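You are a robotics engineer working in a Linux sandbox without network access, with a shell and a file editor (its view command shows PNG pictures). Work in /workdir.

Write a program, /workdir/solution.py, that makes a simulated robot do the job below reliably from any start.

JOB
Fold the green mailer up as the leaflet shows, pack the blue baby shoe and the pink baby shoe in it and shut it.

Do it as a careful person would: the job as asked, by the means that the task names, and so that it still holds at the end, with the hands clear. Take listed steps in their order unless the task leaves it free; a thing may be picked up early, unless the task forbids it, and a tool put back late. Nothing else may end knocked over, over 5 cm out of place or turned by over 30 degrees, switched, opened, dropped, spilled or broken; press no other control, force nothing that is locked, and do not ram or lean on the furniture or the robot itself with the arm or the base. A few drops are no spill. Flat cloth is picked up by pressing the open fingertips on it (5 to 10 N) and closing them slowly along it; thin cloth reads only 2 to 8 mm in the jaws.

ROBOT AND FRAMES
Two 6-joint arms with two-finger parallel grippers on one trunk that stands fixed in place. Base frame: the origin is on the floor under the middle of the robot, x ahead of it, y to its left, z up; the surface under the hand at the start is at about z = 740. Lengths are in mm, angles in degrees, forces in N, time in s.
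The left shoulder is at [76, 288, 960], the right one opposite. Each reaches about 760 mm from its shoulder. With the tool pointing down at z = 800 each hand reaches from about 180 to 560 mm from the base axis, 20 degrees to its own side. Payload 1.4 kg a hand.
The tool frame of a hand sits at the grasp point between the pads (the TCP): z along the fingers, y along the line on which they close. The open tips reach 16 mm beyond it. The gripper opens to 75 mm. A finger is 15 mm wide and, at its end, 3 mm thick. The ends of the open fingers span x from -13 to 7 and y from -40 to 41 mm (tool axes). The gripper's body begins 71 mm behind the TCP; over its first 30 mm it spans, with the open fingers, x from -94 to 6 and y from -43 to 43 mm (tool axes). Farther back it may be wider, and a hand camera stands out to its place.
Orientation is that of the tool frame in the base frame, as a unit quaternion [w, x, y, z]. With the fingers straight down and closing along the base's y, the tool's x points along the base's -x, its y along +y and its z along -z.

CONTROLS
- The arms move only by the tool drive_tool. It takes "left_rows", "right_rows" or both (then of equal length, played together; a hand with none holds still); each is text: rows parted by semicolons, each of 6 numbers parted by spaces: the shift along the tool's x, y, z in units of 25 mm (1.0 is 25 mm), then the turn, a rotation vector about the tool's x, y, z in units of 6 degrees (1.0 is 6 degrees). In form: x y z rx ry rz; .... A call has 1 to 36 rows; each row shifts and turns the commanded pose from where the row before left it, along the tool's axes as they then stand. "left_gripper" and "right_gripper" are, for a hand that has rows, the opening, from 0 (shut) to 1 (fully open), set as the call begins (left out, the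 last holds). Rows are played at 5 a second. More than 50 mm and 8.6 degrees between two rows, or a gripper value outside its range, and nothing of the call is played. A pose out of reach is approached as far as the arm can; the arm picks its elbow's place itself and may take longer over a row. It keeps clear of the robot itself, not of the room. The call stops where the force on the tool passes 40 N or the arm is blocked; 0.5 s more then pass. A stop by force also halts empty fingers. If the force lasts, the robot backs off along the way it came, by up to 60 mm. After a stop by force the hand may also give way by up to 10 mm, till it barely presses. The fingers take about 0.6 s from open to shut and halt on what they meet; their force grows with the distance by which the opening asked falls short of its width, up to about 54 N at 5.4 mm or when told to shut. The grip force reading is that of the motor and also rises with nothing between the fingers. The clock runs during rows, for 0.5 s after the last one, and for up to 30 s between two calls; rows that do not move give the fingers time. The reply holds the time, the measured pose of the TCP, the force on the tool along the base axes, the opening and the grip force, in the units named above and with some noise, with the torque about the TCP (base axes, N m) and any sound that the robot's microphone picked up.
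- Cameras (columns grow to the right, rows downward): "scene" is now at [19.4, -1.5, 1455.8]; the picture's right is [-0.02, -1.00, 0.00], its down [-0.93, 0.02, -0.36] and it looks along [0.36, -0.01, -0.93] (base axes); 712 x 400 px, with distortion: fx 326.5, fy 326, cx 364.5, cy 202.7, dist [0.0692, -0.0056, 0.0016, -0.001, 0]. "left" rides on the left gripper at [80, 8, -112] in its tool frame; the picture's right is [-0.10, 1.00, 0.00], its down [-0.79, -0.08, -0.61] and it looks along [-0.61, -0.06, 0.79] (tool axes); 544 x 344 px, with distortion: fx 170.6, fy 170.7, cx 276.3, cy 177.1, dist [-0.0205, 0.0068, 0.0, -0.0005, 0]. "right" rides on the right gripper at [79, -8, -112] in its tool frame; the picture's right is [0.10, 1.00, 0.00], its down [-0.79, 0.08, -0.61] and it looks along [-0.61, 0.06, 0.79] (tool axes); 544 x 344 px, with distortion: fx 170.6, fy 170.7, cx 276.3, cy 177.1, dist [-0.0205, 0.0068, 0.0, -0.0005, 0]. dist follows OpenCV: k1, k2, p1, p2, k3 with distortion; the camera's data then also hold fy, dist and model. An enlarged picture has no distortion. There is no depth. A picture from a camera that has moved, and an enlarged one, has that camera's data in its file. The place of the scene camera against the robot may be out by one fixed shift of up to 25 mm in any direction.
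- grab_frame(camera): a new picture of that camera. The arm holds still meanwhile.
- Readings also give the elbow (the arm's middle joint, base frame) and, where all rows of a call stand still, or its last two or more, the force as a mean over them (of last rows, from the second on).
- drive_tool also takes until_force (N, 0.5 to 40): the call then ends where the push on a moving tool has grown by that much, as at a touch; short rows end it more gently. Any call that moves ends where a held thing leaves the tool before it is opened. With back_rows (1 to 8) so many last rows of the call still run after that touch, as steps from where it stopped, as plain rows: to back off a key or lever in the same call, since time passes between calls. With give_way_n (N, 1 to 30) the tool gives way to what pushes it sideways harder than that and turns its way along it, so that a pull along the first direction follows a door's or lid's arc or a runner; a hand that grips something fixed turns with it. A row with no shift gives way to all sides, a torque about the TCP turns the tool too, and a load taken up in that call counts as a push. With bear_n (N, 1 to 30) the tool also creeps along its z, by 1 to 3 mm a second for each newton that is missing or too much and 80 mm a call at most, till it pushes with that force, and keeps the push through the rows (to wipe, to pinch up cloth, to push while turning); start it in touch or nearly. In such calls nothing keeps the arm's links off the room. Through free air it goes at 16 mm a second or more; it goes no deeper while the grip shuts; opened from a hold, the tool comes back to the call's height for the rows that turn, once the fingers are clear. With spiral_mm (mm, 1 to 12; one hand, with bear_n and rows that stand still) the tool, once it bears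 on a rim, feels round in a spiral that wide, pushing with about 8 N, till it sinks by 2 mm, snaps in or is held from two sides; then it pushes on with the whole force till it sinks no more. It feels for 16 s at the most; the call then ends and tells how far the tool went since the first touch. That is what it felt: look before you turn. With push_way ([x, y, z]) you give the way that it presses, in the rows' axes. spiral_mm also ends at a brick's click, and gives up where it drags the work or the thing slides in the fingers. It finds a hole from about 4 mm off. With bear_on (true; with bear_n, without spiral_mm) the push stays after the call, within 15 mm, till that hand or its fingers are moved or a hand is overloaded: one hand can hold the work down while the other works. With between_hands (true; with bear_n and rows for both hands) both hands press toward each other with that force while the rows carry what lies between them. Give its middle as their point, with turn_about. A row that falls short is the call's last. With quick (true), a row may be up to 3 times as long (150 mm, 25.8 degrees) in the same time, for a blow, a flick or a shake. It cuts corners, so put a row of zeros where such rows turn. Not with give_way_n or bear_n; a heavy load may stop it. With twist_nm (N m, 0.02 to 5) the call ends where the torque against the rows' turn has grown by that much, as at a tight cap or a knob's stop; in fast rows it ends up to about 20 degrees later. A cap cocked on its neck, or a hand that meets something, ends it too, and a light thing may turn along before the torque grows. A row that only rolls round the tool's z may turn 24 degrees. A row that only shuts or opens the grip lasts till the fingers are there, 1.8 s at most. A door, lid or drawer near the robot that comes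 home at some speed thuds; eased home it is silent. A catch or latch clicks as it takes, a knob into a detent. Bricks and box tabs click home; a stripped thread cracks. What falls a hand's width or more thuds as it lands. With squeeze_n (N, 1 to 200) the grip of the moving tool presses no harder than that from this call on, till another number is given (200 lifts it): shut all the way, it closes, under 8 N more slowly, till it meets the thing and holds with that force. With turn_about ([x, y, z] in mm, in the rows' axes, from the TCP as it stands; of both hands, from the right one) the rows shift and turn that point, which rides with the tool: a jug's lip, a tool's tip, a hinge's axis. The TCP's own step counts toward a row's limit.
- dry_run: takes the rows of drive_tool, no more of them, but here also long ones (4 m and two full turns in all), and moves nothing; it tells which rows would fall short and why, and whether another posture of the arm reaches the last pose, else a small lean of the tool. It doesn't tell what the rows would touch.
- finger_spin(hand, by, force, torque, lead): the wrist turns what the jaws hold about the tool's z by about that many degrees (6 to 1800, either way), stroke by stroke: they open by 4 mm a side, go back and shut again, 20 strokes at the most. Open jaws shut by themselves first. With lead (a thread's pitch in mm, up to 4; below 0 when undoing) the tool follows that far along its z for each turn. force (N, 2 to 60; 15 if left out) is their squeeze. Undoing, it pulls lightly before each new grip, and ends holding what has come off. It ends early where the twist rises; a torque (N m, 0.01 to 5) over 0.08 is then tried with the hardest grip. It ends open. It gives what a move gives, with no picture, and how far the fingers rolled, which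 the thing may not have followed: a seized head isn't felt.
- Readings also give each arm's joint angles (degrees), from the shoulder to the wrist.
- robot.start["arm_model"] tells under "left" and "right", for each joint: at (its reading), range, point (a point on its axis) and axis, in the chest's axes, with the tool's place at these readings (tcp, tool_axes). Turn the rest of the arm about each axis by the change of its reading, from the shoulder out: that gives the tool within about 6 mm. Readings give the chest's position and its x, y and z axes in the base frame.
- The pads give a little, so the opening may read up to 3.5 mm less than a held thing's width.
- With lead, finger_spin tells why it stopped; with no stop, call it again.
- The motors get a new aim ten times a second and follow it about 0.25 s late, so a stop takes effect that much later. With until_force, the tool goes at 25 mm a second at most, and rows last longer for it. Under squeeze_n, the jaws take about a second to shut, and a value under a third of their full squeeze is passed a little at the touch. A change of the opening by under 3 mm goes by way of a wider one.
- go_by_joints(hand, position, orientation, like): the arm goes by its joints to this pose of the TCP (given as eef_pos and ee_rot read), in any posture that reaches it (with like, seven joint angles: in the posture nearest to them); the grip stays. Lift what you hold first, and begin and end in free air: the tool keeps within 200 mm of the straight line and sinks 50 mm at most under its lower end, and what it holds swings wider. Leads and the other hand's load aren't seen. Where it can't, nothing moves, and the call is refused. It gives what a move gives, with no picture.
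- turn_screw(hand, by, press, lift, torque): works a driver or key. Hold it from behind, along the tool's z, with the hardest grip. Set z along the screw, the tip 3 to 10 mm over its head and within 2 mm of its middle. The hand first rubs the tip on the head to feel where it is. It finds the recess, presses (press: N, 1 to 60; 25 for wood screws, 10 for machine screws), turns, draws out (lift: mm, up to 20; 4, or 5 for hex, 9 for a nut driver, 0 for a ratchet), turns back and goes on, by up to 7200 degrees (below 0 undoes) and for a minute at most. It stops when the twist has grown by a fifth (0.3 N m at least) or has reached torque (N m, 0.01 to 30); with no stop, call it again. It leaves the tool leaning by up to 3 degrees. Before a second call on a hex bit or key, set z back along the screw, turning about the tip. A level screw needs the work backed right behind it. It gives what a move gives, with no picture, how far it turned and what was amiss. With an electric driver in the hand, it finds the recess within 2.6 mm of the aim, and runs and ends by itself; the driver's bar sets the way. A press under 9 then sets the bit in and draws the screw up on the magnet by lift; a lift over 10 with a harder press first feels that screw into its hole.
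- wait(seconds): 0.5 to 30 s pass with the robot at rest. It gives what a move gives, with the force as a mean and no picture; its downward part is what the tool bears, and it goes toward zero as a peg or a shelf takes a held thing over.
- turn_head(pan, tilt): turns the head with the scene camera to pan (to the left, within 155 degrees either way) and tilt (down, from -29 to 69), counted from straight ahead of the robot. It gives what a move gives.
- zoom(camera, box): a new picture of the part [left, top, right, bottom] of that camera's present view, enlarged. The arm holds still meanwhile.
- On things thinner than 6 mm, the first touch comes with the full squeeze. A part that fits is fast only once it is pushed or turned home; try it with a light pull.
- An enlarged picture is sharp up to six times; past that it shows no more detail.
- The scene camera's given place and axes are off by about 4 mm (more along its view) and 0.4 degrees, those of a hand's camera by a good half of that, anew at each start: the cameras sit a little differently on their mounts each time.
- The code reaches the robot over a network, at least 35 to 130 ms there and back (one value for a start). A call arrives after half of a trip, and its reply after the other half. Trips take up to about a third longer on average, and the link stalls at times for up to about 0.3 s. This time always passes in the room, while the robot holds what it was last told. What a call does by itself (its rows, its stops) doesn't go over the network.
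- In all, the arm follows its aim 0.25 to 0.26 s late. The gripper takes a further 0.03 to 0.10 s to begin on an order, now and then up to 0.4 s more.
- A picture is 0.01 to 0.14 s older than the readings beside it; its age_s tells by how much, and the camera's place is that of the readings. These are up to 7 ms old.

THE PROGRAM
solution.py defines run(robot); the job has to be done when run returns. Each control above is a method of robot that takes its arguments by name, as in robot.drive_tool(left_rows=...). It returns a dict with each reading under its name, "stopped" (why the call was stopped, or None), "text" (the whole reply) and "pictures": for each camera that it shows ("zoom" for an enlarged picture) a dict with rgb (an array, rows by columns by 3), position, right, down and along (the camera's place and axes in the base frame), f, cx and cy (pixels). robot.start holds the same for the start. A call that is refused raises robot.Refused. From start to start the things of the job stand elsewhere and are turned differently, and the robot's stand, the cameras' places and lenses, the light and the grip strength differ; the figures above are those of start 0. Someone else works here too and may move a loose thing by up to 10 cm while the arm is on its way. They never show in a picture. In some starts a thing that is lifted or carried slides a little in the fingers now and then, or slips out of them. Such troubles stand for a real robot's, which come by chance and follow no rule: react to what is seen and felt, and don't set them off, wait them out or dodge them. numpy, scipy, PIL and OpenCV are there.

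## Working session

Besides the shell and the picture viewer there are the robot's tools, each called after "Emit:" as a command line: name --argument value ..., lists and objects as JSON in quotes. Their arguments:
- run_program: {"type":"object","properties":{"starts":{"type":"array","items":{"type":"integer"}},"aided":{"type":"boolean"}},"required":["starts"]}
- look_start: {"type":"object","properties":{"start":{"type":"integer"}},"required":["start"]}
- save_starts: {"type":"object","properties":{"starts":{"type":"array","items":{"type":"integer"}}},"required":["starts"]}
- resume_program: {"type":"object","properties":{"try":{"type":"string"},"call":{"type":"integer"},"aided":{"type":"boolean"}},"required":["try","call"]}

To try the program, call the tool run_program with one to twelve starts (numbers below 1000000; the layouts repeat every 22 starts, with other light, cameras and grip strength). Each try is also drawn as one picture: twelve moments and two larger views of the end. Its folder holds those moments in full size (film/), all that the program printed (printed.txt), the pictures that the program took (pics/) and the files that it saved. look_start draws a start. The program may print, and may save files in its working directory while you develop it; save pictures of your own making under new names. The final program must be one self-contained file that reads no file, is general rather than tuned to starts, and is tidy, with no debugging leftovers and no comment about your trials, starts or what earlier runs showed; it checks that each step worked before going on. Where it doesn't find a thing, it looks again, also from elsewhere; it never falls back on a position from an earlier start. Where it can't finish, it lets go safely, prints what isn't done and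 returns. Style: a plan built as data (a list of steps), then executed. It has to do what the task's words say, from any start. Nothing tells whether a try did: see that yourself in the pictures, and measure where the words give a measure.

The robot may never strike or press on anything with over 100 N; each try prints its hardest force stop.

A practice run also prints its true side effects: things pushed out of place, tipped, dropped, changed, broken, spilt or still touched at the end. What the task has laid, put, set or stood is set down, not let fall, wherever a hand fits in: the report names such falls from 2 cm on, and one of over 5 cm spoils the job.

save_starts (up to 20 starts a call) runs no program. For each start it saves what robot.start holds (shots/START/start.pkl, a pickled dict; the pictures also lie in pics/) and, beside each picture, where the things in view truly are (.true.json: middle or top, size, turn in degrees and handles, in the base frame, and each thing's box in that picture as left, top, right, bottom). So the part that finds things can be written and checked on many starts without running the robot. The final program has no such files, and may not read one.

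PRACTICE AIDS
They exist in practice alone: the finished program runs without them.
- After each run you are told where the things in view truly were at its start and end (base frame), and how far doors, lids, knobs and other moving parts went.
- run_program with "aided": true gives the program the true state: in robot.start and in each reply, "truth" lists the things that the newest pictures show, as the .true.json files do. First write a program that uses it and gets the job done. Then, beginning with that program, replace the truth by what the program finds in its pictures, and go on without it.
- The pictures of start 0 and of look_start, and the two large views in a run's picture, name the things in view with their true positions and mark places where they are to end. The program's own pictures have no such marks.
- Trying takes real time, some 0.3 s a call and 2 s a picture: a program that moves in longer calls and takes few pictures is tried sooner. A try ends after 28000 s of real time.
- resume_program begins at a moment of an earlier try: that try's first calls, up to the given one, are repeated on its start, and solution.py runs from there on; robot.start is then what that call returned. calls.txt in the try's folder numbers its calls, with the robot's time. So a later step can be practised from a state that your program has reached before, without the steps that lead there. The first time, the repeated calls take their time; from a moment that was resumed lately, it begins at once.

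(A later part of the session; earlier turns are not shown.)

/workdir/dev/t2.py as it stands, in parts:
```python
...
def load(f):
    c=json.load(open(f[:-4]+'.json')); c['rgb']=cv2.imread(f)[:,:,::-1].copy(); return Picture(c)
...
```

```bash
cd /workdir/dev; cat e_cal.py; echo ------; cat t9.py; echo -----; cat t10.py; echo ----; cat t11.py; echo -----; cat t5.py; echo -----; cat geo.py; echo ----; cat t2.py t14.py; echo; sed -n '/^def experiment/,$p' ../runs/032_start12/solution.py | cut -c1-260 | head -60
```

```text
def lean(u,v): return turn(V,u)@turn(U,v)@tool(0,180,-90)
VIEWS=[((120,0,150),tool(0,0,-90)),((150,-20,130),tool(35,180,-90)),((170,20,130),tool(58,170,-100)),((80,100,150),tool(22,110,-90)),((90,-10,140),lean(10,33)),((60,20,170),tool(15,150,-150)),
((140,-80,170),tool(6,-90,-50)),((120,0,150),tool(10,90,0)),((90,-10,180),turn(U,40)@turn(V,20)@tool(0,90,0)),((150,20,140),tool(45,170,-20)),((120,0,150),tool(0,0,-90))]
def experiment(job,at):
    h=job.hands; h.frame=Mailer(402,0,-90); job.robot.turn_head(pan=0,tilt=60); job.park()
    D={'scene':job.robot.grab_frame(camera='scene')['pictures']['scene'],'zoom':job.robot.zoom(camera='scene',box=[150,40,570,340])['pictures']['zoom'],'start':{k:v for k,v in job.robot.start.items() if k!='pictures'},'views':[]}
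    try:
      for arm in h.both:
        for at,T in VIEWS:
            h.travel(arm,Way(vec(*at),T),opening=75,pace=40,rest=2)
            r=job.robot.zoom(camera=arm.name,box=[40,0,504,293]); D['views'].append((arm.name,arm.reading,arm.angles,r['pictures']['zoom'],list(r)))
        job.park(arm)
    finally: pickle.dump(D,open('cal.pkl','wb'))
------
exec(open('/workdir/dev/t2.py').read())
import sys
def mk(d): p=Picture.__new__(Picture); p.__dict__.update(d); return p
for n in (1,4,14,17):
    D=pickle.load(open(f'/workdir/runs/061_start{n}/cal.pkl','rb')); O=pickle.load(open(f'/tmp/cal{n}.pkl','rb'))
    T={t['name']:t for t in json.load(open(f'/workdir/shots/{n}/pics/000_scene.true.json'))['things']}['green mailer']; M=Mailer(*T['centre'][:2],T['yaw'])
    arms={k:Arm(D['start'],k) for k in ('left','right')}; W=[]
    for k,(name,reading,angles,p,p2,e) in enumerate(O):
        p,p2,e=mk(p),mk(p2),Edges(*e)
        if len(e.at)<120: continue
        q,_=arms[name].chain.inverse(*reading,angles); W.append((name,q,reading[1].T@(p.eye-reading[0]),reading[1].T@p.axes,p,p2,e,k%11,np.abs(q-angles).max()))
    def cam(w,v):
        o=v[:12] if w[0]=='left' else v[12:24]; t,R=arms[w[0]].chain.forward(w[1]+o[:6])[:2]
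        return w[4].seen_from(t+R@(w[2]+o[6:9]),R@rotmat(np.radians(o[9:]))@w[3])
    sp=np.r_[[1.5,1.5,1.5,3,3,3,3,3,3,.3,.3,.3]*2,30,30,3]
    def solve(use):
        def res(x):
            v=x*sp; m=M.changed(v[24:]); return np.r_[np.concatenate([cam(w,v).misses(m,w[6]) for w in W if w[7] in use])/4,x]
        return least_squares(res,np.zeros(27),ftol=1e-4).x*sp
    v=solve(range(11)); print(n,v[:12],v[12:24],v[24:],'qdiff %.1f'%max(w[8] for w in W))
    m=M.changed(v[24:])
    for hand in arms:
        E=[];A=[]
        for w in W:
            if w[0]!=hand: continue
            c=cam(w,v); tip=c.eye+c.axes@w[3].T@vec(-81,0,128); tip2=w[5].eye+w[5].axes@w[3].T@vec(-81,0,128)
            E.append(m.axes.T@(tip-m.origin)-M.axes.T@(tip2-M.origin)); A.append(np.sqrt(np.mean(c.misses(m,w[6])**2)))
        print('  ',hand,'tip rms',np.sqrt(np.mean(np.square(E),0)),'max',np.abs(E).max(0),'edge',np.array(A))
    for use in ((0,1,2,5,7),(0,2,5,6,7,9),(1,2,3,5,6,7,8)):
        v2=solve(use); m2=M.changed(v2[24:]); E=[]
        for w in W:
            tp=lambda v,m: m.axes.T@((lambda t,R,*_: t+R@SHUT_TIP)(*arms[w[0]].chain.forward(w[1]+(v[:6] if w[0]=='left' else v[12:18])))-m.origin)
            E.append(tp(v,m)-tp(v2,m2))
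        print('   subset',use,np.abs(E).max(0),v2[24:])
-----
exec(open('/workdir/dev/t2.py').read())
np.set_printoptions(precision=2)
def mk(d): p=Picture.__new__(Picture); p.__dict__.update(d); return p
W=[]
for si,n in enumerate((1,4,14,17)):
    D=pickle.load(open(f'/workdir/runs/061_start{n}/cal.pkl','rb')); O=pickle.load(open(f'/tmp/cal{n}.pkl','rb'))
    T={t['name']:t for t in json.load(open(f'/workdir/shots/{n}/pics/000_scene.true.json'))['things']}['green mailer']; M=Mailer(*T['centre'][:2],T['yaw'])
    arms={k:Arm(D['start'],k) for k in ('left','right')}
    for k,(name,reading,angles,p,p2,e) in enumerate(O):
        p,p2,e=mk(p),mk(p2),Edges(*e)
        if len(e.at)<120: continue
        ch=arms[name].chain; q,_=ch.inverse(*reading,angles); t,R,P,A=ch.forward(q)
        hand=t+R@vec(-35,0,-110); G=-9.81e-3*Z
        tau=np.array([A[j]@(np.cross(hand-P[j],1.0*G)+(np.cross((P[2]+P[3])/2*0.4+0.6*P[3]-P[j],1.2*G) if j<3 else 0)+(np.cross((P[1]+P[2])/2-P[j],1.5*G) if j<2 else 0)) for j in range(6)])
        me,ma=R.T@(p.eye-reading[0]),reading[1].T@p.axes
        # linearise: residual = r0 + J dx  (joints 6, mount 6, blank 4)
        f0=p.focal
        def r(x):
            t,R,P,A=ch.forward(q+x[:6]); t=t+x[18]*unit(P[2]-P[1])+x[19]*unit(P[3]-P[2]); B=rotmat(np.radians([x[16],x[17],0])); t=P[0]+B@(t-P[0]); R=B@R; p.focal=f0*(1+x[20]/100); c=p.seen_from(t+R@(me+x[6:9])+x[15]*Z,R@rotmat(np.radians(x[9:12]))@ma); return c.misses(M.changed(x[12:15]),e)
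        x0=np.zeros(21); x0[:12]=least_squares(lambda x:np.r_[r(np.r_[x,[0]*9]),x*0.5],np.zeros(12)).x
        r0=r(x0); J=np.array([(r(x0+0.01*d)-r0)/0.01 for d in np.eye(21)]).T
        W.append((si,name=='right',k%11,tau,q,r0-J@x0,J,np.tanh((angles-O[k-1][2])/2) if k%11 else np.tanh(angles-vec(20,10,100,70,90,20))))
pickle.dump(W,open('/tmp/W.pkl','wb'))
for w in W[:11]: print(w[3],w[4].round())
----
import numpy as np,pickle
np.set_printoptions(precision=2,suppress=True,linewidth=200)
W=pickle.load(open('/tmp/W.pkl','rb'))
def cv(say,extra,sag=np.zeros(6),div=4):
    cols=list(range(12))+list(extra); sp=np.r_[1.5,1.5,1.5,3,3,3,3,3,3,.3,.3,.3,list(extra.values())]; E={}
    for si in range(4):
        for h in (0,1):
            G=[w for w in W if w[0]==si and w[1]==h and w[2]<10]; b=lambda w:-(w[5]+w[6][:,:6]@(sag*w[3]))
            for t in G:
                tr=[w for w in G if w is not t]
                x=np.linalg.lstsq(np.vstack([w[6][:,cols]/div for w in tr]+[np.diag(1/sp)]),np.r_[np.concatenate([b(w) for w in tr])/div,np.zeros(len(sp))],rcond=None)[0]
                E.setdefault(t[2],[]).append(np.mean((t[6][:,cols]@x-b(t))**2))
    print(say,'%.2f'%np.sqrt(np.mean(sum(E.values(),[]))),np.sqrt([np.mean(E[k]) for k in range(10)]).round(1))
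A={12:20,13:20,15:5}; B={**A,16:1,17:1}; C={**B,18:4,19:4}
cv('A',A); cv('B',B); cv('C',C); cv('A+links',{**A,18:4,19:4})
for s in ([0,.03,.19,.46,0,0],[0,.1,.2,.5,.5,0],[0,.1,.35,.14,.94,1.5],[0,0.1,.1,.5,.5,.5]):
    s=np.array(s); cv('A%s'%s,A,s); cv('B%s'%s,B,s); cv('C',C,s)
-----
# offline clearance: clr(at,axes,w,folds,skip,tip) -> (mm, hand part, panel); own frame of the right hand
exec(open('/workdir/dev/t1.py').read().split('print(ch.limits.T);')[0]); q0=vec(*S['right_joint angles'])[JOINTS]
exec('def m('+open('/workdir/dev/t1.py').read().split('def m(')[1].split('if __name__')[0])
exec(open('/workdir/dev/p1.py').read()); A=vec; rot=turn; exec(open('/workdir/dev/geo.py').read())
def ray(out,deg): return cos(deg)*out+sin(deg)*Z
G=np.array([(x,y,CARD/2) for x in np.arange(-240,240,4.) for y in np.arange(-140,330,4.)])
PTS={n:np.vstack([G[inside_outline(p.outline,G)],rim_of(p.outline,2)[0]]) for n,p in PANELS.items()}
HC={}
def hulls(w):
    if w not in HC: HC[w]={n:(ConvexHull(p).equations,p) for n,p in hand_parts(w,'right').items()}
    return HC[w]
def clr(at,axes,w,folds,skip=(),tip=SHUT_TIP,only=None):
    M=Mailer(0,0,0); M.folds.update(folds); o=vec(*at)-axes@tip; best=(999,'','')
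    for n,(R,s) in M.placements().items():
        if n in skip or (only and n not in only): continue
        P=(PTS[n]@R.T+s-TABLE_Z*Z-o)@axes
        for k,(E,_) in hulls(w).items(): best=min(best,(round(float((P@E[:,:3].T+E[:,3]).max(1).min())-1.3,1),k,n))
    if not only and 'table' not in skip:
        for k,(_,p) in hulls(w).items():
            if k[-1]!='0': best=min(best,(round(float((p@axes.T+o)[:,2].min()),1),k,'table'))
    return best
def ik(at,axes,tip=SHUT_TIP): return int(min(m(at,axes,402+dx,dy,tip)[0] for dx,dy in ((-8,-15),(8,15),(8,-15))))
def rep(say,at,axes,w,folds,skip=(),tip=SHUT_TIP):
    print('%-14s'%say,vec(*at),'ik',ik(at,axes,tip),clr(at,axes,w,folds,skip,tip),*[clr(at,axes,w,folds,(),tip,only=[s])[:2] for s in skip if s!='table'][:1])
def contact(at,axes,w,folds,n,tip=SHUT_TIP):
    M=Mailer(0,0,0); M.folds.update(folds); o=vec(*at)-axes@tip; R,s=M.placements()[n]; W=PTS[n]@R.T+s-TABLE_Z*Z; P=(W-o)@axes
    d=np.min([(P@E[:,:3].T+E[:,3]).max(1) for E,_ in hulls(w).values()],0); k=d.argmin(); return W[k]
np.set_printoptions(precision=1,suppress=True,linewidth=200)
def on(panel,u,v,off=0,**folds):
    M=Mailer(0,0,0); M.folds.update({k.replace('_',' '):a for k,a in folds.items()}); R,s=M.placements()[panel]
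    return R@vec(u,v,CARD/2+off)+s-TABLE_Z*Z
def lean(u,v): return turn(V,u)@turn(U,v)@tool(0,180,-90)
BOX={'back':85,'front':90,'lid':2,**{f'{s} {p}':90 for s in ('left','right') for p in ('back ear','front ear','outer','top','inner')}}
-----
from scipy.spatial import ConvexHull
def boxp(x0,x1,y0,y1,z0,z1): return np.array([[x,y,z] for x in (x0,x1) for y in (y0,y1) for z in (z0,z1)],float)
def cyl(c,r,z0,z1,n=10): return np.array([[c[0]+r*np.cos(a),c[1]+r*np.sin(a),z] for a in np.arange(n)*2*np.pi/n for z in (z0,z1)])
def hand_parts(w,h):
    P={}
    for s,n in ((1,'f+'),(-1,'f-')):
        prof=[(16,-7,5,2.5),(-8,-28,6,8),(-56,-70,6,27),(-68,-78,6,27)]
        for k,(a,b) in enumerate(zip(prof,prof[1:])):
            P[n+str(k)]=np.array([[x,s*(w/2+y),z] for z,x0,x1,t in (a,b) for x in (x0,x1) for y in (0,t)],float)
    P['body']=boxp(-94,6,-max(43,w/2+27),max(43,w/2+27),-80,-68)
    P['body2']=boxp(-88,0,-43,43,-101,-80)
    P['motor']=cyl((-44,0),30,-185,-101)
    y=8 if h=='left' else -8
    Rc=rot([0,1,0],-37.7)
    P['cam']=boxp(-14,14,-14,14,-26,2)@Rc.T+A(80,y,-112)
    P['stalk']=np.r_[boxp(-16,-15,-4,4,-137,-127),boxp(80,81,y-4,y+4,-127,-117)]
    return P
def edges(pts):
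    H=ConvexHull(pts,qhull_options='QJ'); E=set()
    for i,(s,nb) in enumerate(zip(H.simplices,H.neighbors)):
        for k in range(3):
            if H.equations[i,:3]@H.equations[nb[k],:3]<0.999: E.add(tuple(sorted(np.delete(s,k))))
    return E
----
import json,time,pickle
for f in ('p0','p1','p2','p3'): exec(open(f'/workdir/dev/{f}.py').read())
np.set_printoptions(precision=1, suppress=True, linewidth=200)
def load(f):
    c=json.load(open(f[:-4]+'.json')); c['rgb']=cv2.imread(f)[:,:,::-1].copy(); return Picture(c)
def save(im,f='/workdir/pics/m.png'): cv2.imwrite(f,np.ascontiguousarray(im[:,:,::-1]))
exec(open('/workdir/dev/t2.py').read())
ims=[]
for n in range(20):
    L={}
    for cam in ('scene','left','right'):
        for t in json.load(open(f'/workdir/shots/{n}/pics/000_{cam}.true.json'))['things']: L[t['name']]=t
    t=L.get('leaflet'); print(n,t and (t['centre'],t.get('size'),t.get('yaw'),t.get('tilt')),L.get('yellow duster',{}).get('centre'),[k for k in L if 'mailer' not in k and 'shoe' not in k and k not in('leaflet','yellow duster')])
    c=load(f'/workdir/shots/{n}/pics/000_scene.png'); T=L['green mailer']
    m=TopView(c).find(Mailer(*T['centre'][:2],T['yaw']),[0],40); c.eye=c.eye+vec(*T['centre'][:2],740)-m.origin
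    im=c.sample(c.rgb,c.project(TopView.POINTS)).astype(np.uint8)
    for x in (400,500,600): im[(x-40)//4,::3]=(255,0,0)
    for y in (-400,-200,0,200,400): im[::3,(y+800)//4]=(255,0,0)
    im=np.ascontiguousarray(im[20:200,30:360][::-1,::-1]); cv2.putText(im,str(n),(3,14),0,0.5,(255,255,0),1); ims.append(im)
save(cv2.resize(np.vstack([np.hstack(ims[i:i+4]) for i in range(0,20,4)]),None,fx=1.4,fy=1.4,interpolation=cv2.INTER_CUBIC))

def experiment(job,at):
    h=job.hands; L,R=h.both
    if at is None:
        job.robot.turn_head(pan=0,tilt=60); job.park(); shot(job,half=300)
        T=tool(28,180,-90); p=vec(75,0,CARD)
        h.move_together({a:[Way(p+90*U+120*Z,T),p+14*Z] for a in h.both},{L:0,R:0})
        h.press({L:p,R:p},10)
        for a in h.both: st(job,a)
        for k in range(2):
            job.slide(Mailer(402,0,-90),h.both); shot(job)
        h.move_together({a:[h.aimed(a)+4*Z,p+60*Z+90*U] for a in h.both})
        shot(job,half=300); ck(job,'flat')
    for a in (R,L):
        o=h.other(a); T=tool(7,180,-90)
        h.travel(a,Way(vec(260,0,90),T))
        job.hold(o,vec(-110,0,0),tool(40,180,-90),brace=(-2,0,0)); shot(job,half=300)
        job.pry(a,vec(236.8,0,0),U,73,T); 
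        job.let_go(o,60); h.move(o,vec(100,0,100)); shot(job,half=300)
    ck(job,'inner')
    h.travel(L,vec(200,100,120))
    job.hold(R,vec(0,185,0),tool(38,125,-80),above=90,brace=(-2,0,0)); shot(job,half=300)
    T=turn(V,7)@turn(Z,-8)@tool(22,90,-90)
    h.travel(L,Way(vec(170,190,90),T))
    job.pry(L,vec(139.5,203,0),U,62.5,T,top=50)
    h.move(L,vec(170,150,110)); job.let_go(R,60); shot(job,half=300); ck(job,'wing')
    job.hold(R,vec(-45,50,0),tool(45,190,-60),above=70,brace=(0,-4,0)); shot(job,half=300)
    T=tool(7,90,0)
    h.travel(L,Way(vec(120,-140,90),T))
    job.pry(L,vec(60,-136,0),-V,72.3,T)
    h.move(L,vec(170,-100,120)); job.let_go(R,40); shot(job,half=300)
    ck(job,'pried')
    job.hold(R,vec(50,-40,0),tool(38,145,-35),above=40,newtons=16); shot(job,half=300)
    T=tool(50,160,-110); L.work_with(SHUT_TIP)
    h.travel(L,Way(vec(170,150,120),T),vec(155,210,25),opening=0)
    f=h.touch(L,vec(152,210,3)); print('floor',f)
    h.move(L,vec(152,210,f+2),vec(122,210,f+2),pace=8,rest=1); st(job,L)
    def arc(a):
        k=np.clip(a/25,0,1); return Way(vec(122-14*k,63.7,0)+148*ray(V,a),tool(50+18*k,160+10*k,-110+10*k))
    for a,b in ((2,90),(90,105),(105,120)):
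        h.move(L,*[arc(x) for x in steps(a,b,6)],pace=15,rest=1); shot(job,half=250,follow=False)
    h.move(L,*[arc(x) for x in steps(120,70,6)],pace=15); shot(job,half=250)
    h.move(L,arc(70).at+60*U,pace=15); shot(job,half=250); ck(job,'back')

RESUME=None
```

```bash
cd /workdir; ls runs | tail -30; ls shots/0 shots/0/pics; cat dev/mont.py
```

```text
035_start12
036_start12
037_start12
038_start12
039_start12
040_start12
041_start12
042_start12
043_start12
044_start12
045_start12
046_start12
047_start12
048_start12
049_start12
050_start12
051_start12
052_start12
053_start12
054_start12
055_start12
056_start12
057_start12
058_start12
059_start12
060_start12
061_start1
061_start14
061_start17
061_start4
shots/0:
pics
start.pkl

shots/0/pics:
000_left.json
000_left.png
000_left.true.json
000_right.json
000_right.png
000_right.true.json
000_scene.json
000_scene.png
000_scene.true.json
#!/usr/bin/env python3
import sys,glob
from PIL import Image,ImageDraw
# mont.py cols width files...
c=int(sys.argv[1]); w=int(sys.argv[2]); fs=[f for a in sys.argv[3:] for f in sorted(glob.glob(a))]
ims=[Image.open(f).convert('RGB') for f in fs]
ims=[i.resize((w,int(i.height*w/i.width)),Image.LANCZOS) for i in ims]
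h=max(i.height for i in ims)
W=Image.new('RGB',(w*c,h*((len(ims)+c-1)//c)))
for k,(i,f) in enumerate(zip(ims,fs)):
    ImageDraw.Draw(i).text((3,3),f.split('/')[-1],fill=(255,255,0)); W.paste(i,(w*(k%c),h*(k//c)))
W.save('/workdir/pics/m.png'); print(W.size,len(fs))
```

View /workdir/start0/pics/000_scene.png

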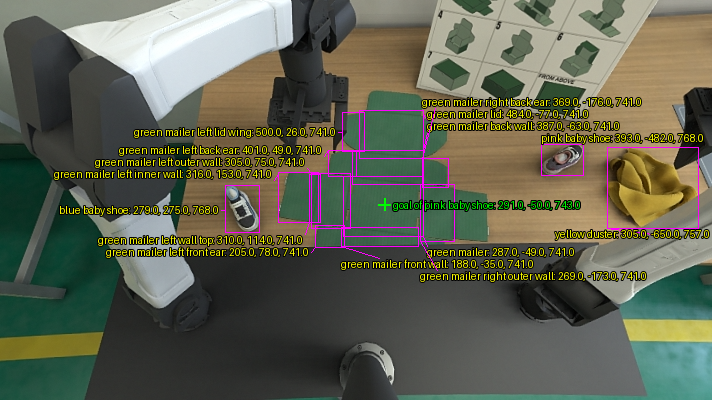

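```bash
cd /workdir/dev; python3 t14.py | cut -c1-170
```

```text
0 None [305.0, -650.0, 757.0] []
1 None [405.0, -500.0, 757.0] []
2 None [405.0, -500.0, 757.0] []
3 None None []
4 None None []
5 None None []
6 None [355.0, -550.0, 757.0] []
7 None [405.0, -550.0, 757.0] []
8 ([633.0, -352.0, 873.0], [420.0, 193.0, 265.0], -82.0, 0) [305.0, -550.0, 757.0] []
9 ([636.0, -323.0, 873.0], [420.0, 193.0, 265.0], -71.0, 0) [305.0, -550.0, 757.0] []
10 None None []
11 None None []
12 None None []
13 None [455.0, -500.0, 757.0] []
14 None [355.0, -700.0, 757.0] []
15 None None []
16 None None []
17 None [455.0, -500.0, 757.0] []
18 None [405.0, -500.0, 757.0] []
19 None None []
```

View /workdir/pics/m.png

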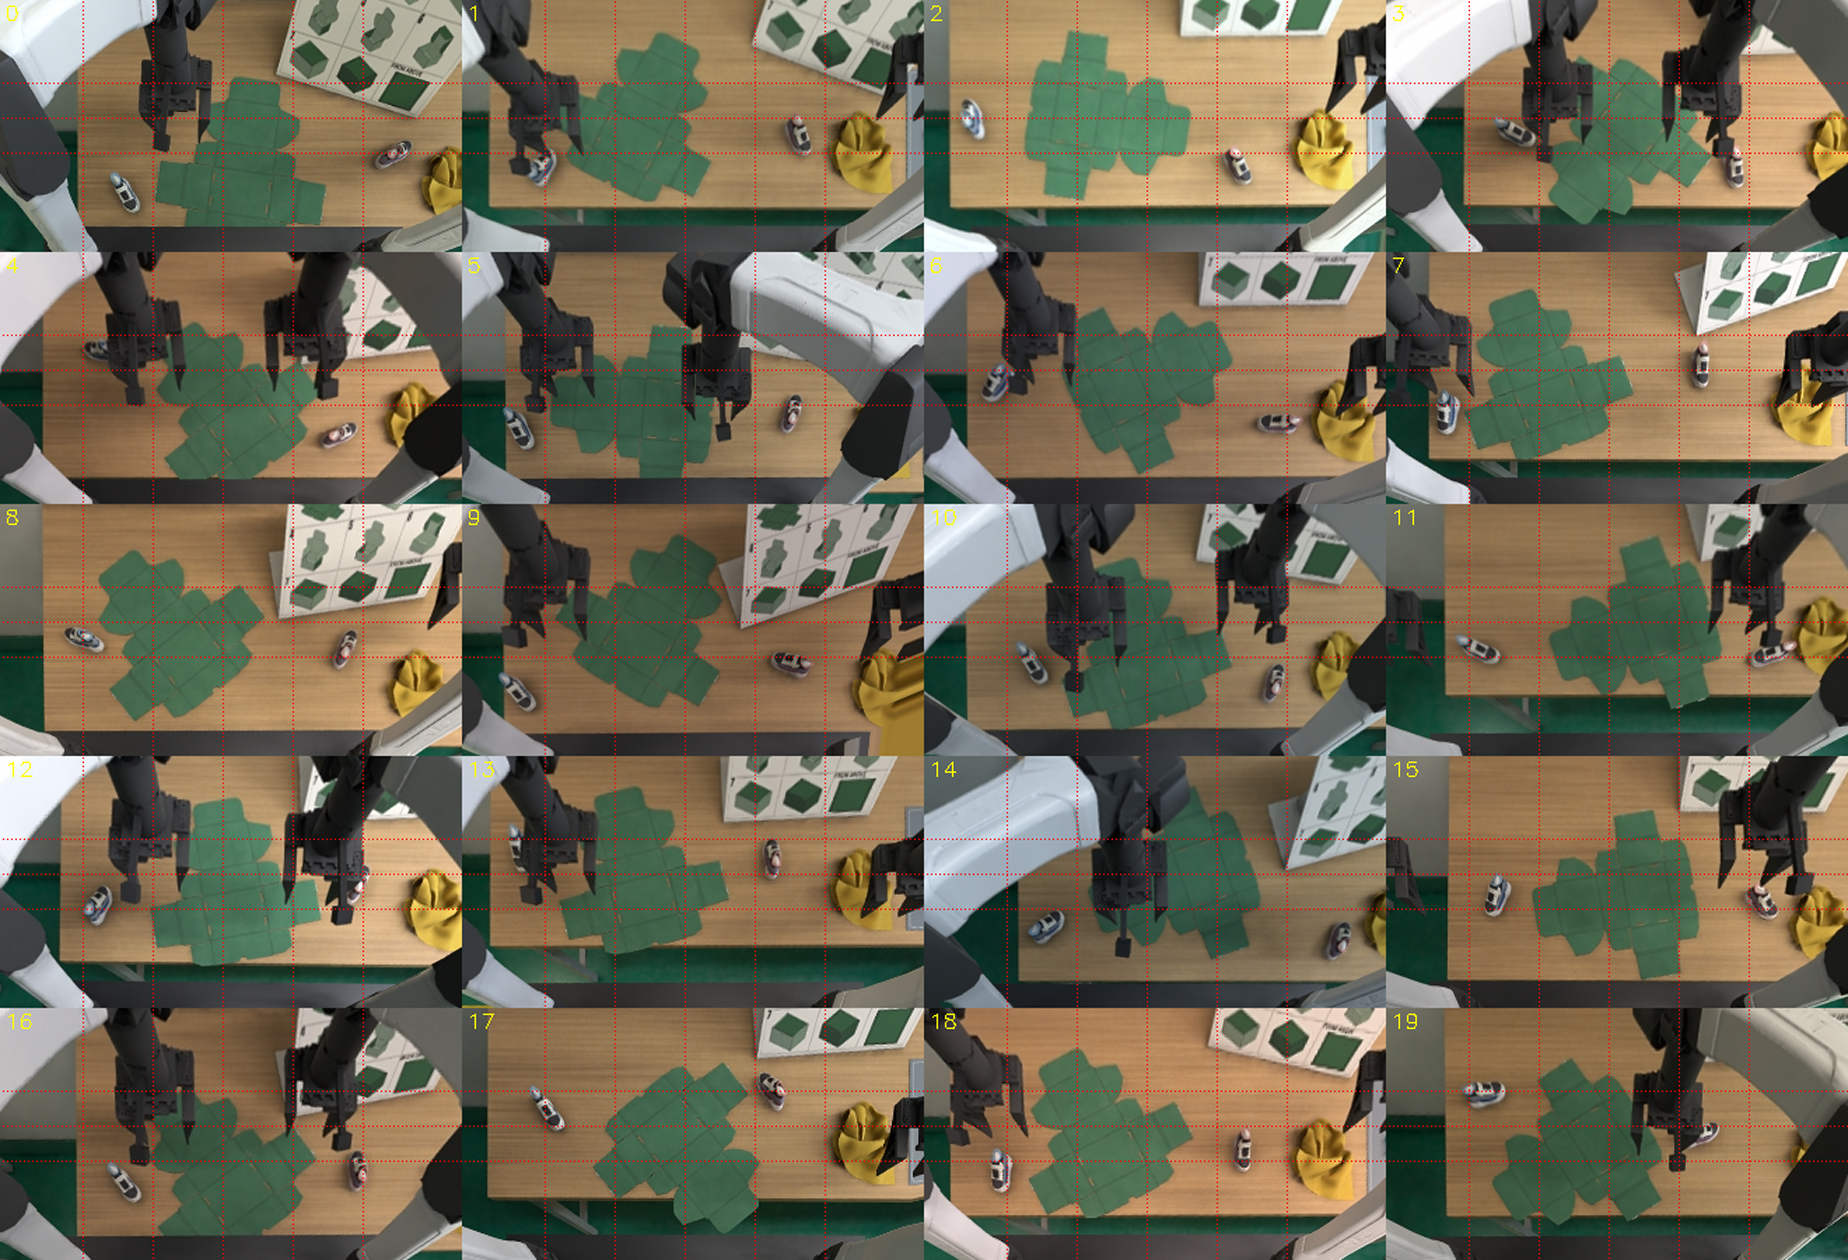

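```bash
cd /workdir/runs; for r in 046 047 048 049 050 051 052; do echo "=== $r"; sed -n '/^def experiment/,/^RESUME/p' ${r}_start12/solution.py | cut -c1-230 | grep -v '^RESUME' | grep -v '^$'; done
```

```text
=== 046
def experiment(job,at):
    h=job.hands; L,R=h.both
    shot(job,half=200)
    if at=='front2':
        ear(job,L,-1); ear(job,L,1)
        job.let_go(R,60); h.move(R,vec(200,-20,100))
        job.hold(L,vec(148,0,0),tool(32,180,-90),newtons=26); shot(job,half=200)
        ear(job,R,-1); ear(job,R,1); ck(job,'ears')
        if h.frame.folds['back']<83: right_back(job,R)
        if h.frame.folds['front']<83: right_front(job,R)
        plough(job,R); ck(job,'ploughed')
        right_back(job,R); right_front(job,R)
        job.let_go(L,115); h.move(R,vec(230,-20,110)); job.hold(L,vec(14,-35,0),turn(U,5)@tool(15,180,-90),above=115,newtons=18); shot(job,half=200); ck(job,'in')
    roll(job,R,L); ck(job,'right')
    h.move(R,h.aimed(R),opening=0,rest=4); st(job,R); shot(job,half=200)
    h.move(R,h.aimed(R),opening=25,rest=4); shot(job,half=200)
    h.move(R,h.aimed(R)+80*Z,vec(200,0,140)); shot(job,half=150)
=== 047
def experiment(job,at):
    h=job.hands; L,R=h.both
    shot(job,half=200)
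    if at=='front2':
        ear(job,L,-1); ear(job,L,1)
        job.let_go(R,60); h.move(R,vec(200,-20,100))
        job.hold(L,vec(148,0,0),tool(32,180,-90),newtons=26); shot(job,half=200)
        ear(job,R,-1); ear(job,R,1); ck(job,'ears')
        if h.frame.folds['back']<83: right_back(job,R)
        if h.frame.folds['front']<83: right_front(job,R)
        plough(job,R); ck(job,'ploughed')
        right_back(job,R); right_front(job,R)
        job.let_go(L,115); h.move(R,vec(230,-20,110)); job.hold(L,vec(14,-35,0),turn(U,5)@tool(15,180,-90),above=115,newtons=18); shot(job,half=200); ck(job,'in')
    roll(job,R,L,at=='overright'); ck(job,'right')
    h.move(R,h.aimed(R),opening=0,rest=4); st(job,R); shot(job,half=200)
    h.move(R,h.aimed(R),opening=25,rest=4); shot(job,half=200)
    h.move(R,h.aimed(R)+80*Z,vec(200,0,140)); shot(job,half=150)
=== 048
def experiment(job,at):
    h=job.hands; L,R=h.both
    shot(job,half=200)
    if at=='front2':
        ear(job,L,-1); ear(job,L,1)
        job.let_go(R,60); h.move(R,vec(200,-20,100))
        job.hold(L,vec(148,0,0),tool(32,180,-90),newtons=26); shot(job,half=200)
        ear(job,R,-1); ear(job,R,1); ck(job,'ears')
        if h.frame.folds['back']<83: right_back(job,R)
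        if h.frame.folds['front']<83: right_front(job,R)
        plough(job,R); ck(job,'ploughed')
        right_back(job,R); right_front(job,R)
        job.let_go(L,115); h.move(R,vec(230,-20,110)); job.hold(L,vec(14,-35,0),turn(U,5)@tool(15,180,-90),above=115,newtons=18); shot(job,half=200); ck(job,'in')
    roll(job,R,L,at=='overright'); ck(job,'right')
    h.grip(R,25); shot(job,half=200)
    h.move(R,h.aimed(R)+80*Z,vec(200,0,140)); shot(job,half=150)
=== 049
def experiment(job,at):
    h=job.hands; L,R=h.both
    shot(job,half=200)
    if at=='front2':
        ear(job,L,-1); ear(job,L,1)
        job.let_go(R,60); h.move(R,vec(200,-20,100))
        job.hold(L,vec(148,0,0),tool(32,180,-90),newtons=26); shot(job,half=200)
        ear(job,R,-1); ear(job,R,1); ck(job,'ears')
        if h.frame.folds['back']<83: right_back(job,R)
        if h.frame.folds['front']<83: right_front(job,R)
        plough(job,R); ck(job,'ploughed')
        right_back(job,R); right_front(job,R)
        job.let_go(L,115); h.move(R,vec(230,-20,110)); job.hold(L,vec(14,-35,0),turn(U,5)@tool(15,180,-90),above=115,newtons=18); shot(job,half=200); ck(job,'in')
    roll(job,R,L,at=='overright'); ck(job,'right')
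    h.grip(R,40,squeeze_n=200); shot(job,half=200)
=== 050
def experiment(job,at):
    h=job.hands; L,R=h.both
    shot(job,half=200)
    if at=='front2':
        ear(job,L,-1); ear(job,L,1)
        job.let_go(R,60); h.move(R,vec(200,-20,100))
        job.hold(L,vec(148,0,0),tool(32,180,-90),newtons=26); shot(job,half=200)
        ear(job,R,-1); ear(job,R,1); ck(job,'ears')
        if h.frame.folds['back']<83: right_back(job,R)
        if h.frame.folds['front']<83: right_front(job,R)
        plough(job,R); ck(job,'ploughed')
        right_back(job,R); right_front(job,R)
        job.let_go(L,115); h.move(R,vec(230,-20,110)); job.hold(L,vec(14,-35,0),turn(U,5)@tool(15,180,-90),above=115,newtons=18); shot(job,half=200); ck(job,'in')
    roll(job,R,L,at=='overright'); ck(job,'right')
    h.grip(R,40,squeeze_n=200); shot(job,half=200)
=== 051
def experiment(job,at):
    h=job.hands; L,R=h.both
    shot(job,half=200)
    right_back(job,R); right_front(job,R)
    job.let_go(L,60); h.move(R,vec(230,-20,110)); inside(job,L); st(job,L); shot(job,half=200); ck(job,'in')
    roll(job,R,L,at=='overright'); ck(job,'right')
    h.grip(R,40,squeeze_n=200); shot(job,half=200)
=== 052
def experiment(job,at):
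    h=job.hands; L,R=h.both
    shot(job,half=200,follow=False)
    h.grip(R,0,4,squeeze_n=3); seat(job,R)
    h.grip(R,30,squeeze_n=200); shot(job,half=200,follow=False); h.grip(R,0); shot(job,half=200); ck(job,'right')
    plough(job,L); ck(job,'plL')
    roll(job,L)
    h.move_together({a:[h.aimed(a)+8*Z] for a in (L,R)}); 
    h.grip(R,30,squeeze_n=200); h.grip(L,30,squeeze_n=200); 
    h.move_together({a:[h.aimed(a)+vec(0,-40,80),vec(200,-40,130)] for a in (L,R)}); shot(job,half=200); ck(job,'box')
```

```bash
cd /workdir/runs; for r in 049 051 052; do echo "=== $r"; cut -c1-170 ${r}_start12/printed.txt | head -60; done
```

```text
=== 049
 [231]  406,-7,-92   
 [233]  406,-7,-92  Rinn=78 Rtop=14 
    r aim [70.   4.1 52.2] err [-4.2 -3.   0.6] F [ 0.2 -0.6  2.3] w75
 [236]  435,-2,-85  lid=3 Rinn=108 Rtop=10 
    r aim [63.4  6.8 51. ] err [-4.1 -2.1 -0.7] F [ 0.4 -1.   3. ] w60
 [239]  436,-2,-85  RBear=89 Rinn=113 Rout=88 Rtop=9 
    r aim [64.7 30.  38.6] err [-4.3 -2.2 -1.2] F [ 0.3 -0.3  2.3] w45
 [242]  446,0,-86  Rinn=133 Rout=90 Rtop=8 
    r aim [78.9 30.  25. ] err [-11.9   6.5   6.2] F [-2.  -1.4  5.6] w38
 [245]  454,-2,-88  fro=89 Rinn=132 Rtop=16 
    r aim [78.9 30.  25. ] err [-9.1  6.8  5.5] F [ 0.5 -0.9  3.5] w31
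 [247]  455,-2,-88  fro=87 Rinn=129 Rtop=25 
    r aim [69.8 36.8 22. ] err [-3.8  5.3  4.2] F [ 3.  -1.2  5. ] w28
    r aim [69.8 36.8 18. ] err [-2.5  5.8  6. ] F [ 2.3 -3.2  9.2] w24
 [250]  460,1,-88  bac=82 fro=84 Rinn=126 Rtop=39 
    r aim [69.8 36.8 14. ] err [-2.5  7.4  7.3] F [ 4.1 -2.3 10.8] w21
 [252]  460,3,-87  RBear=90 Rinn=124 Rtop=45 
    r aim [69.8 36.8 10. ] err [-3.6  9.3  9.3] F [ 4.4 -2.4 16.1] w18
 [254]  461,5,-87  lid=2 Rinn=123 Rtop=49 
    r aim [69.8 36.8  6. ] err [-3.8  9.6 12.6] F [ 8.4 -6.5 25.9] w18
 [256]  461,5,-87  Rtop=50 
    r aim [69.8 36.8  2. ] err [-7.1 14.5 16.3] F [ 7.  -7.3 28.6] w18
 [258]  465,9,-87   
    r aim [69.8 36.8 -2. ] err [-6.6 14.8 17.1] F [ 8.9 -9.1 30.7] w17
 [260]  465,10,-87  Rinn=122 Rtop=50 
FAILED a move was cut short (stopped in row 3 (right hand): the force on the tool passed its limit at 41 N (the readings are from after the stop); the commanded pose is n
    l aim [224.7 -36.9 122.9] err [-1.2 -0.9 -2.2] F [-0.1  0.4  0.7] w0
    r aim [60.3 58.6 23. ] err [0. 0. 0.] F [ 3.8 -2.2 13.6] w17
 [262]  468,12,-87   
=== 051
 [205]  405,5,-90   
 [208]  405,5,-90 tilt1 lid=6 Rwin=6 
 [210]  405,5,-90  bac=87 fro=84 Rwin=0 
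 [213]  405,5,-90  fro=91 lid=4 
 [215]  405,5,-90  fro=90 
    l aim [ 14.  -12.    4.5] err [ 5.1 -5.9 -4.4] F [ 3.  -2.6 19.9] w0
 [223]  405,5,-90   
 [232]  406,5,-89  bac=84 RBear=88 Rinn=29 Rout=79 Rtop=8 
 [235]  406,5,-89  RBear=90 RFear=90 Rinn=42 Rout=90 Rtop=14 
 [237]  406,5,-89  Rinn=80 
    r aim [70.  22.  52.1] err [-5.9  3.4  5.2] F [ 1.3 -1.6  1. ] w75
 [240]  408,8,-89  RBear=89 Rinn=107 Rout=85 Rtop=11 
    r aim [63.4 22.  51. ] err [-2.8  2.1  4. ] F [ 2.6 -2.   1.1] w60
 [243]  408,6,-89  RFear=89 Rinn=112 Rout=86 Rtop=9 
    r aim [64.7 22.  38.6] err [-0.8  1.3  5.5] F [0.7 0.7 2.8] w45
 [246]  408,8,-89  Rinn=127 Rout=89 
    r aim [74.8 22.  27.4] err [-3.7  2.4  6.2] F [-2.7 -1.1  3.3] w39
 [249]  408,7,-90  RBear=90 Rinn=138 Rout=90 
    r aim [74.8 22.  27.4] err [-0.6  2.2  5.3] F [-0.1 -0.1  1.5] w8
 [251]  409,15,-90  Rinn=123 Rtop=57 
    r aim [74.8 22.  27.4] err [-0.6  2.4  5.3] F [ 2.4 -1.8  2.8] w9
 [253]  409,15,-90  RFear=90 Rinn=121 Rtop=58 
    r aim [74.2 24.4 22. ] err [-0.   2.9  7. ] F [ 1.8 -4.3  8.1] w9
 [255]  410,16,-90  Rinn=120 Rtop=60 
    r aim [74.2 24.4 18. ] err [0.1 3.7 8.2] F [ 1.8 -3.4  8.7] w9
 [257]  410,16,-90  lid=3 
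    r aim [74.2 24.4 14. ] err [-0.3  5.1  8.7] F [ 0.5 -3.   9.3] w9
 [259]  411,16,-90   
    r aim [74.2 24.4 10. ] err [-0.5  5.2  9.7] F [ 1.7 -2.8 10.4] w9
 [261]  411,16,-90  Rinn=119 Rtop=61 
    r aim [74.2 24.4  6. ] err [ 0.   5.4 12.2] F [ 3.2 -8.  23.6] w9
 [263]  411,16,-90  Rinn=114 Rtop=66 
    r aim [74.2 24.4  2. ] err [ 0.7  5.9 14.2] F [ 2.6 -9.5 29.3] w9
 [265]  411,16,-90  Rinn=100 Rtop=80 heard: click, click
    r aim [74.2 24.4 -2. ] err [ 1.   4.7 14.9] F [ 3.1 -9.5 31. ] w9
 [267]  411,16,-90   
FAILED a move was cut short (stopped in row 3 (right hand): the force on the tool passed its limit at 40 N (the readings are from after the stop); the commanded pose is n
    l aim [214.  -12.  124.5] err [2.7 0.  0.6] F [-0.4 -0.9 -0.6] w0
    r aim [73.5 33.2 17.7] err [0. 0. 0.] F [ 3.  -6.2 16.6] w9
 [269]  411,16,-89  Rinn=92 Rtop=88 
=== 052
 [254]  410,15,-90   
    r aim [73.3 25.  18. ] err [1.3 2.9 7.1] F [ 0.7 -2.6  8.6] w9
    r aim [73.3 25.  14. ] err [1.  3.7 7.8] F [ 2.7 -3.4  8.6] w9
    r aim [73.3 25.  10. ] err [0.6 4.  9.3] F [ 3.3 -5.5 14.6] w9
    r aim [73.3 25.   6. ] err [ 1.7  4.5 11.6] F [  3.7 -10.1  24.9] w9
    r aim [73.3 25.   4. ] err [ 1.3  5.8 12.7] F [ 2.5 -8.3 25.4] w9
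 [261]  412,15,-89  lid=3 Rinn=100 Rtop=80 heard: click, click
    r aim [73.3 25.  14. ] err [-0.5  5.7  5.5] F [-0.1  0.2  1.9] w9
 [264]  409,12,-88 tilt3 Rtop=80 
 [266]  409,18,-88  Rinn=101 
    l aim [50.  3. 45.] err [ 1.1 -1.5  3. ] F [ 3.3 -1.2  1.1] w70
 [269]  410,15,-89  LBear=137 LFear=157 
 [274]  410,16,-89  LFear=94 
 [282]  412,14,-90  LBear=88 Linn=30 Lout=78 Ltop=8 
 [285]  412,14,-90  LBear=90 Linn=44 Lout=90 Ltop=14 
 [287]  412,14,-90  Linn=84 Ltop=13 
    l aim [70.  22.  52.1] err [-6.4  5.5  5.1] F [ 2.  -2.6  1.4] w75
 [289]  412,14,-90  LBear=89 Linn=106 Lout=86 Ltop=11 
    l aim [63.4 22.  51. ] err [-3.8  4.6  3.8] F [ 2.2 -1.1  1.5] w60
 [292]  412,14,-90  Linn=112 Ltop=9 
    l aim [64.7 22.  38.6] err [0.5 4.3 2.9] F [ 0.7 -0.6  3.2] w45
 [295]  412,14,-90  Linn=128 Lout=89 
    l aim [74.8 22.  27.4] err [-3.9  5.1  4.5] F [-0.9 -0.1  3. ] w38
 [298]  412,14,-90  LBear=90 LFear=92 Linn=138 Lout=90 
 [301]  412,13,-90  LFear=90 Linn=120 Ltop=59 
    l aim [79.3 26.4 18. ] err [2.3 2.9 5.5] F [ 1.2 -2.   8. ] w10
    l aim [79.3 26.4 14. ] err [2.6 4.4 5.1] F [ 0.8 -2.4  7. ] w10
    l aim [79.3 26.4 10. ] err [2.6 4.4 7.4] F [ 2.2 -5.9 16.4] w9
    l aim [79.3 26.4  8. ] err [2.6 4.4 8.2] F [ 3.1 -7.4 21.5] w9
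    l aim [79.3 26.4  6. ] err [2.9 4.7 9.2] F [  2.2 -10.1  27. ] w9
    l aim [79.3 26.4  4. ] err [3.6 4.5 9.6] F [  2.5 -11.7  30.7] w9
 [308]  413,13,-91  Linn=100 Ltop=80 heard: click, click
    l aim [79.3 26.4 14. ] err [2.7 5.5 3.4] F [-1.5 -1.1  6. ] w9
 [314]  410,13,-90  Ltop=80 Rtop=78 
```

```bash
cd /workdir/dev; cat t8.py; echo ----; cat t13.py; echo ---; python3 - <<'E'
import pickle,numpy as np
D=pickle.load(open('/workdir/runs/061_start1/cal.pkl','rb'))
for k in ('scene','zoom'): print(k,{a:(b.shape if hasattr(b,'shape') and b.ndim>1 else b) for a,b in D[k].items()})
print(D['views'][0][3]['rgb'].shape, D['start'].keys())
print(D['start']['arm_model']['right'])
E
grep -n "" /workdir/runs/061_start1/calls.txt | sed -n 1,12p | cut -c1-200
```

```text
exec(open('/workdir/dev/t2.py').read())
import sys
def nudged(p,v,about):
    R=rotmat(np.radians(v[3:6])); return p.seen_from(about+R@(p.eye-about)+v[:3],R@p.axes)
def near(top,m):
    field=top.card*1.0-top.table; best=(-np.inf,)
    win=(np.abs(top.XS-m.x)<70)[:,None]&(np.abs(top.YS-m.y)<70)
    for d in range(-10,11,2):
        sc=np.where(win,top.overlap(field,top.stamp(m.yaw+d)),-np.inf); i,j=np.unravel_index(sc.argmax(),sc.shape); best=max(best,(sc[i,j],top.XS[i]-m.x,top.YS[j]-m.y,d))
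    return best[1:]
n=int(sys.argv[1]); D=pickle.load(open(f'/workdir/runs/061_start{n}/cal.pkl','rb'))
T={t['name']:t for t in json.load(open(f'/workdir/shots/{n}/pics/000_scene.true.json'))['things']}['green mailer']; M=Mailer(*T['centre'][:2],T['yaw'])
arms={k:Arm(D['start'],k) for k in ('left','right')}; out=[]
for name,reading,angles,shot,_ in D['views']:
    t=time.time(); p=Picture(shot); dx,dy,d=near(TopView(p),M)
    R=turn(Z,-d); p1=p.seen_from(M.origin+R@(p.eye-M.origin-vec(dx,dy,0)),R@p.axes)
    v=fit(lambda v:[(nudged(p1,v,M.origin),M)],vec(30,30,30,6,6,6),(25,12,6,4)); p2=nudged(p1,v,M.origin)
    e=p2.find_edges(M,M.edges(p2.eye),4); r=p2.misses(M,e)
    print(name,vec(dx,dy,d),v,len(r),'%.0f %.2f'%(p2.agreement(M),np.median(np.abs(r))),'%.1fs'%(time.time()-t))
    for q in (p,p2): q.rgb=q.logs=q.tint=q.green=None
    out.append((name,reading,angles,p,p2,select(e,np.abs(r)<2.5)))
pickle.dump([(a,b,c,d.__dict__,e.__dict__,tuple(f)) for a,b,c,d,e,f in out],open(f'/tmp/cal{n}.pkl','wb'))
----
exec(open('/workdir/dev/t2.py').read())
ims=[]
for n in (1,4,14,17):
    D=pickle.load(open(f'/workdir/runs/061_start{n}/cal.pkl','rb')); p=Picture(D['scene']); ims.append(p.rgb.astype(np.uint8))
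top=np.vstack([np.hstack(ims[:2]),np.hstack(ims[2:])]); row=[]
for n in range(20):
    for cam in ('left','right'):
        for t in json.load(open(f'/workdir/shots/{n}/pics/000_{cam}.true.json'))['things']:
            if 'shoe' in t['name'] and 'box' in t:
                l,tp,r,b=t['box']
                if max(r-l,b-tp)>62 and l>5 and tp>5 and r<538:
                    im=cv2.imread(f'/workdir/shots/{n}/pics/000_{cam}.png')[:,:,::-1]; c=cv2.getRectSubPix(np.ascontiguousarray(im),(100,100),((l+r)/2,(tp+b)/2)); row.append(cv2.resize(c,(178,178),interpolation=cv2.INTER_CUBIC))
row=(row+[row[0]*0]*16)[:16]; save(np.vstack([top,np.hstack(row[:8]),np.hstack(row[8:])]))
---
scene {'position': array([3.3800e+01, 2.0000e-01, 1.4669e+03]), 'right': array([ 0.0021, -1.    ,  0.    ]), 'down': array([-0.8656, -0.0018, -0.5007]), 'along': array([ 0.5007,  0.0011, -0.8656]), 'f': 240.0, 'cx': 364.5, 'cy': 202.7, 'fy': 239.7, 'dist': array([ 0.0692, -0.0056,  0.0016, -0.001 ,  0.    ]), 'model': 'radial', 'age_s': 0.034, 'rgb': (400, 712, 3)}
zoom {'position': array([3.3800e+01, 2.0000e-01, 1.4669e+03]), 'right': array([ 0.0021, -1.    ,  0.    ]), 'down': array([-0.8656, -0.0018, -0.5007]), 'along': array([ 0.5007,  0.0011, -0.8656]), 'f': 325.7, 'cx': 360.7, 'cy': 215.3, 'age_s': 0.031, 'rgb': (398, 712, 3)}
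(346, 544, 3) dict_keys(['stopped', 'text', 'time', 'left_eef_pos', 'left_ee_rot', 'left_wrist_force', 'left_torque', 'left_gripper_width', 'left_grip_force', 'left_joint angles', 'left_elbow', 'right_eef_pos', 'right_ee_rot', 'right_wrist_force', 'right_torque', 'right_gripper_width', 'right_grip_force', 'right_joint angles', 'right_elbow', 'chest position', 'chest axes', 'head pan, tilt', 'arm_model'])
{'at': [-21.92, 25.84, 0.0, 79.72, 73.97, 90.42, -21.46], 'range': [[-148.0, 173.0], [-88.0, 118.0], [0.0, 0.0], [2.0, 175.0], [-88.0, 88.0], [2.0, 178.0], [-118.0, 118.0]], 'point': [[60.0, -300.0, -40.9], [78.6, -307.4, 0.0], [78.6, -307.4, 0.0], [185.3, -350.4, 237.6], [419.2, -444.5, 229.7], [456.4, -459.5, 156.0], [419.9, -445.1, 120.4]], 'axis': [[0.0, 0.0, 1.0], [0.3733, 0.9277, 0.0], [0.0, 0.0, 0.0], [0.3733, 0.9277, 0.0], [0.3733, 0.9277, 0.0], [-0.9277, 0.3733, -0.0083], [0.005, -0.0098, -0.9999]], 'slides': [False, False, False, False, False, False, False], 'tcp': [376.6, -446.0, -10.8], 'tool_axes': [[-1.0, 0.008, -0.0051], [0.008, 0.9999, -0.0098], [0.005, -0.0098, -0.9999]]}
1:1 1.3 s turn_head
2:2 3.1 s drive_tool
3:3 3.2 s grab_frame
4:4 3.3 s zoom
5:5 6.0 s drive_tool
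6:6 6.1 s zoom
7:7 8.4 s drive_tool
8:8 8.5 s zoom
9:9 10.3 s drive_tool
10:10 10.4 s zoom
11:11 13.1 s drive_tool
12:12 13.2 s zoom
```

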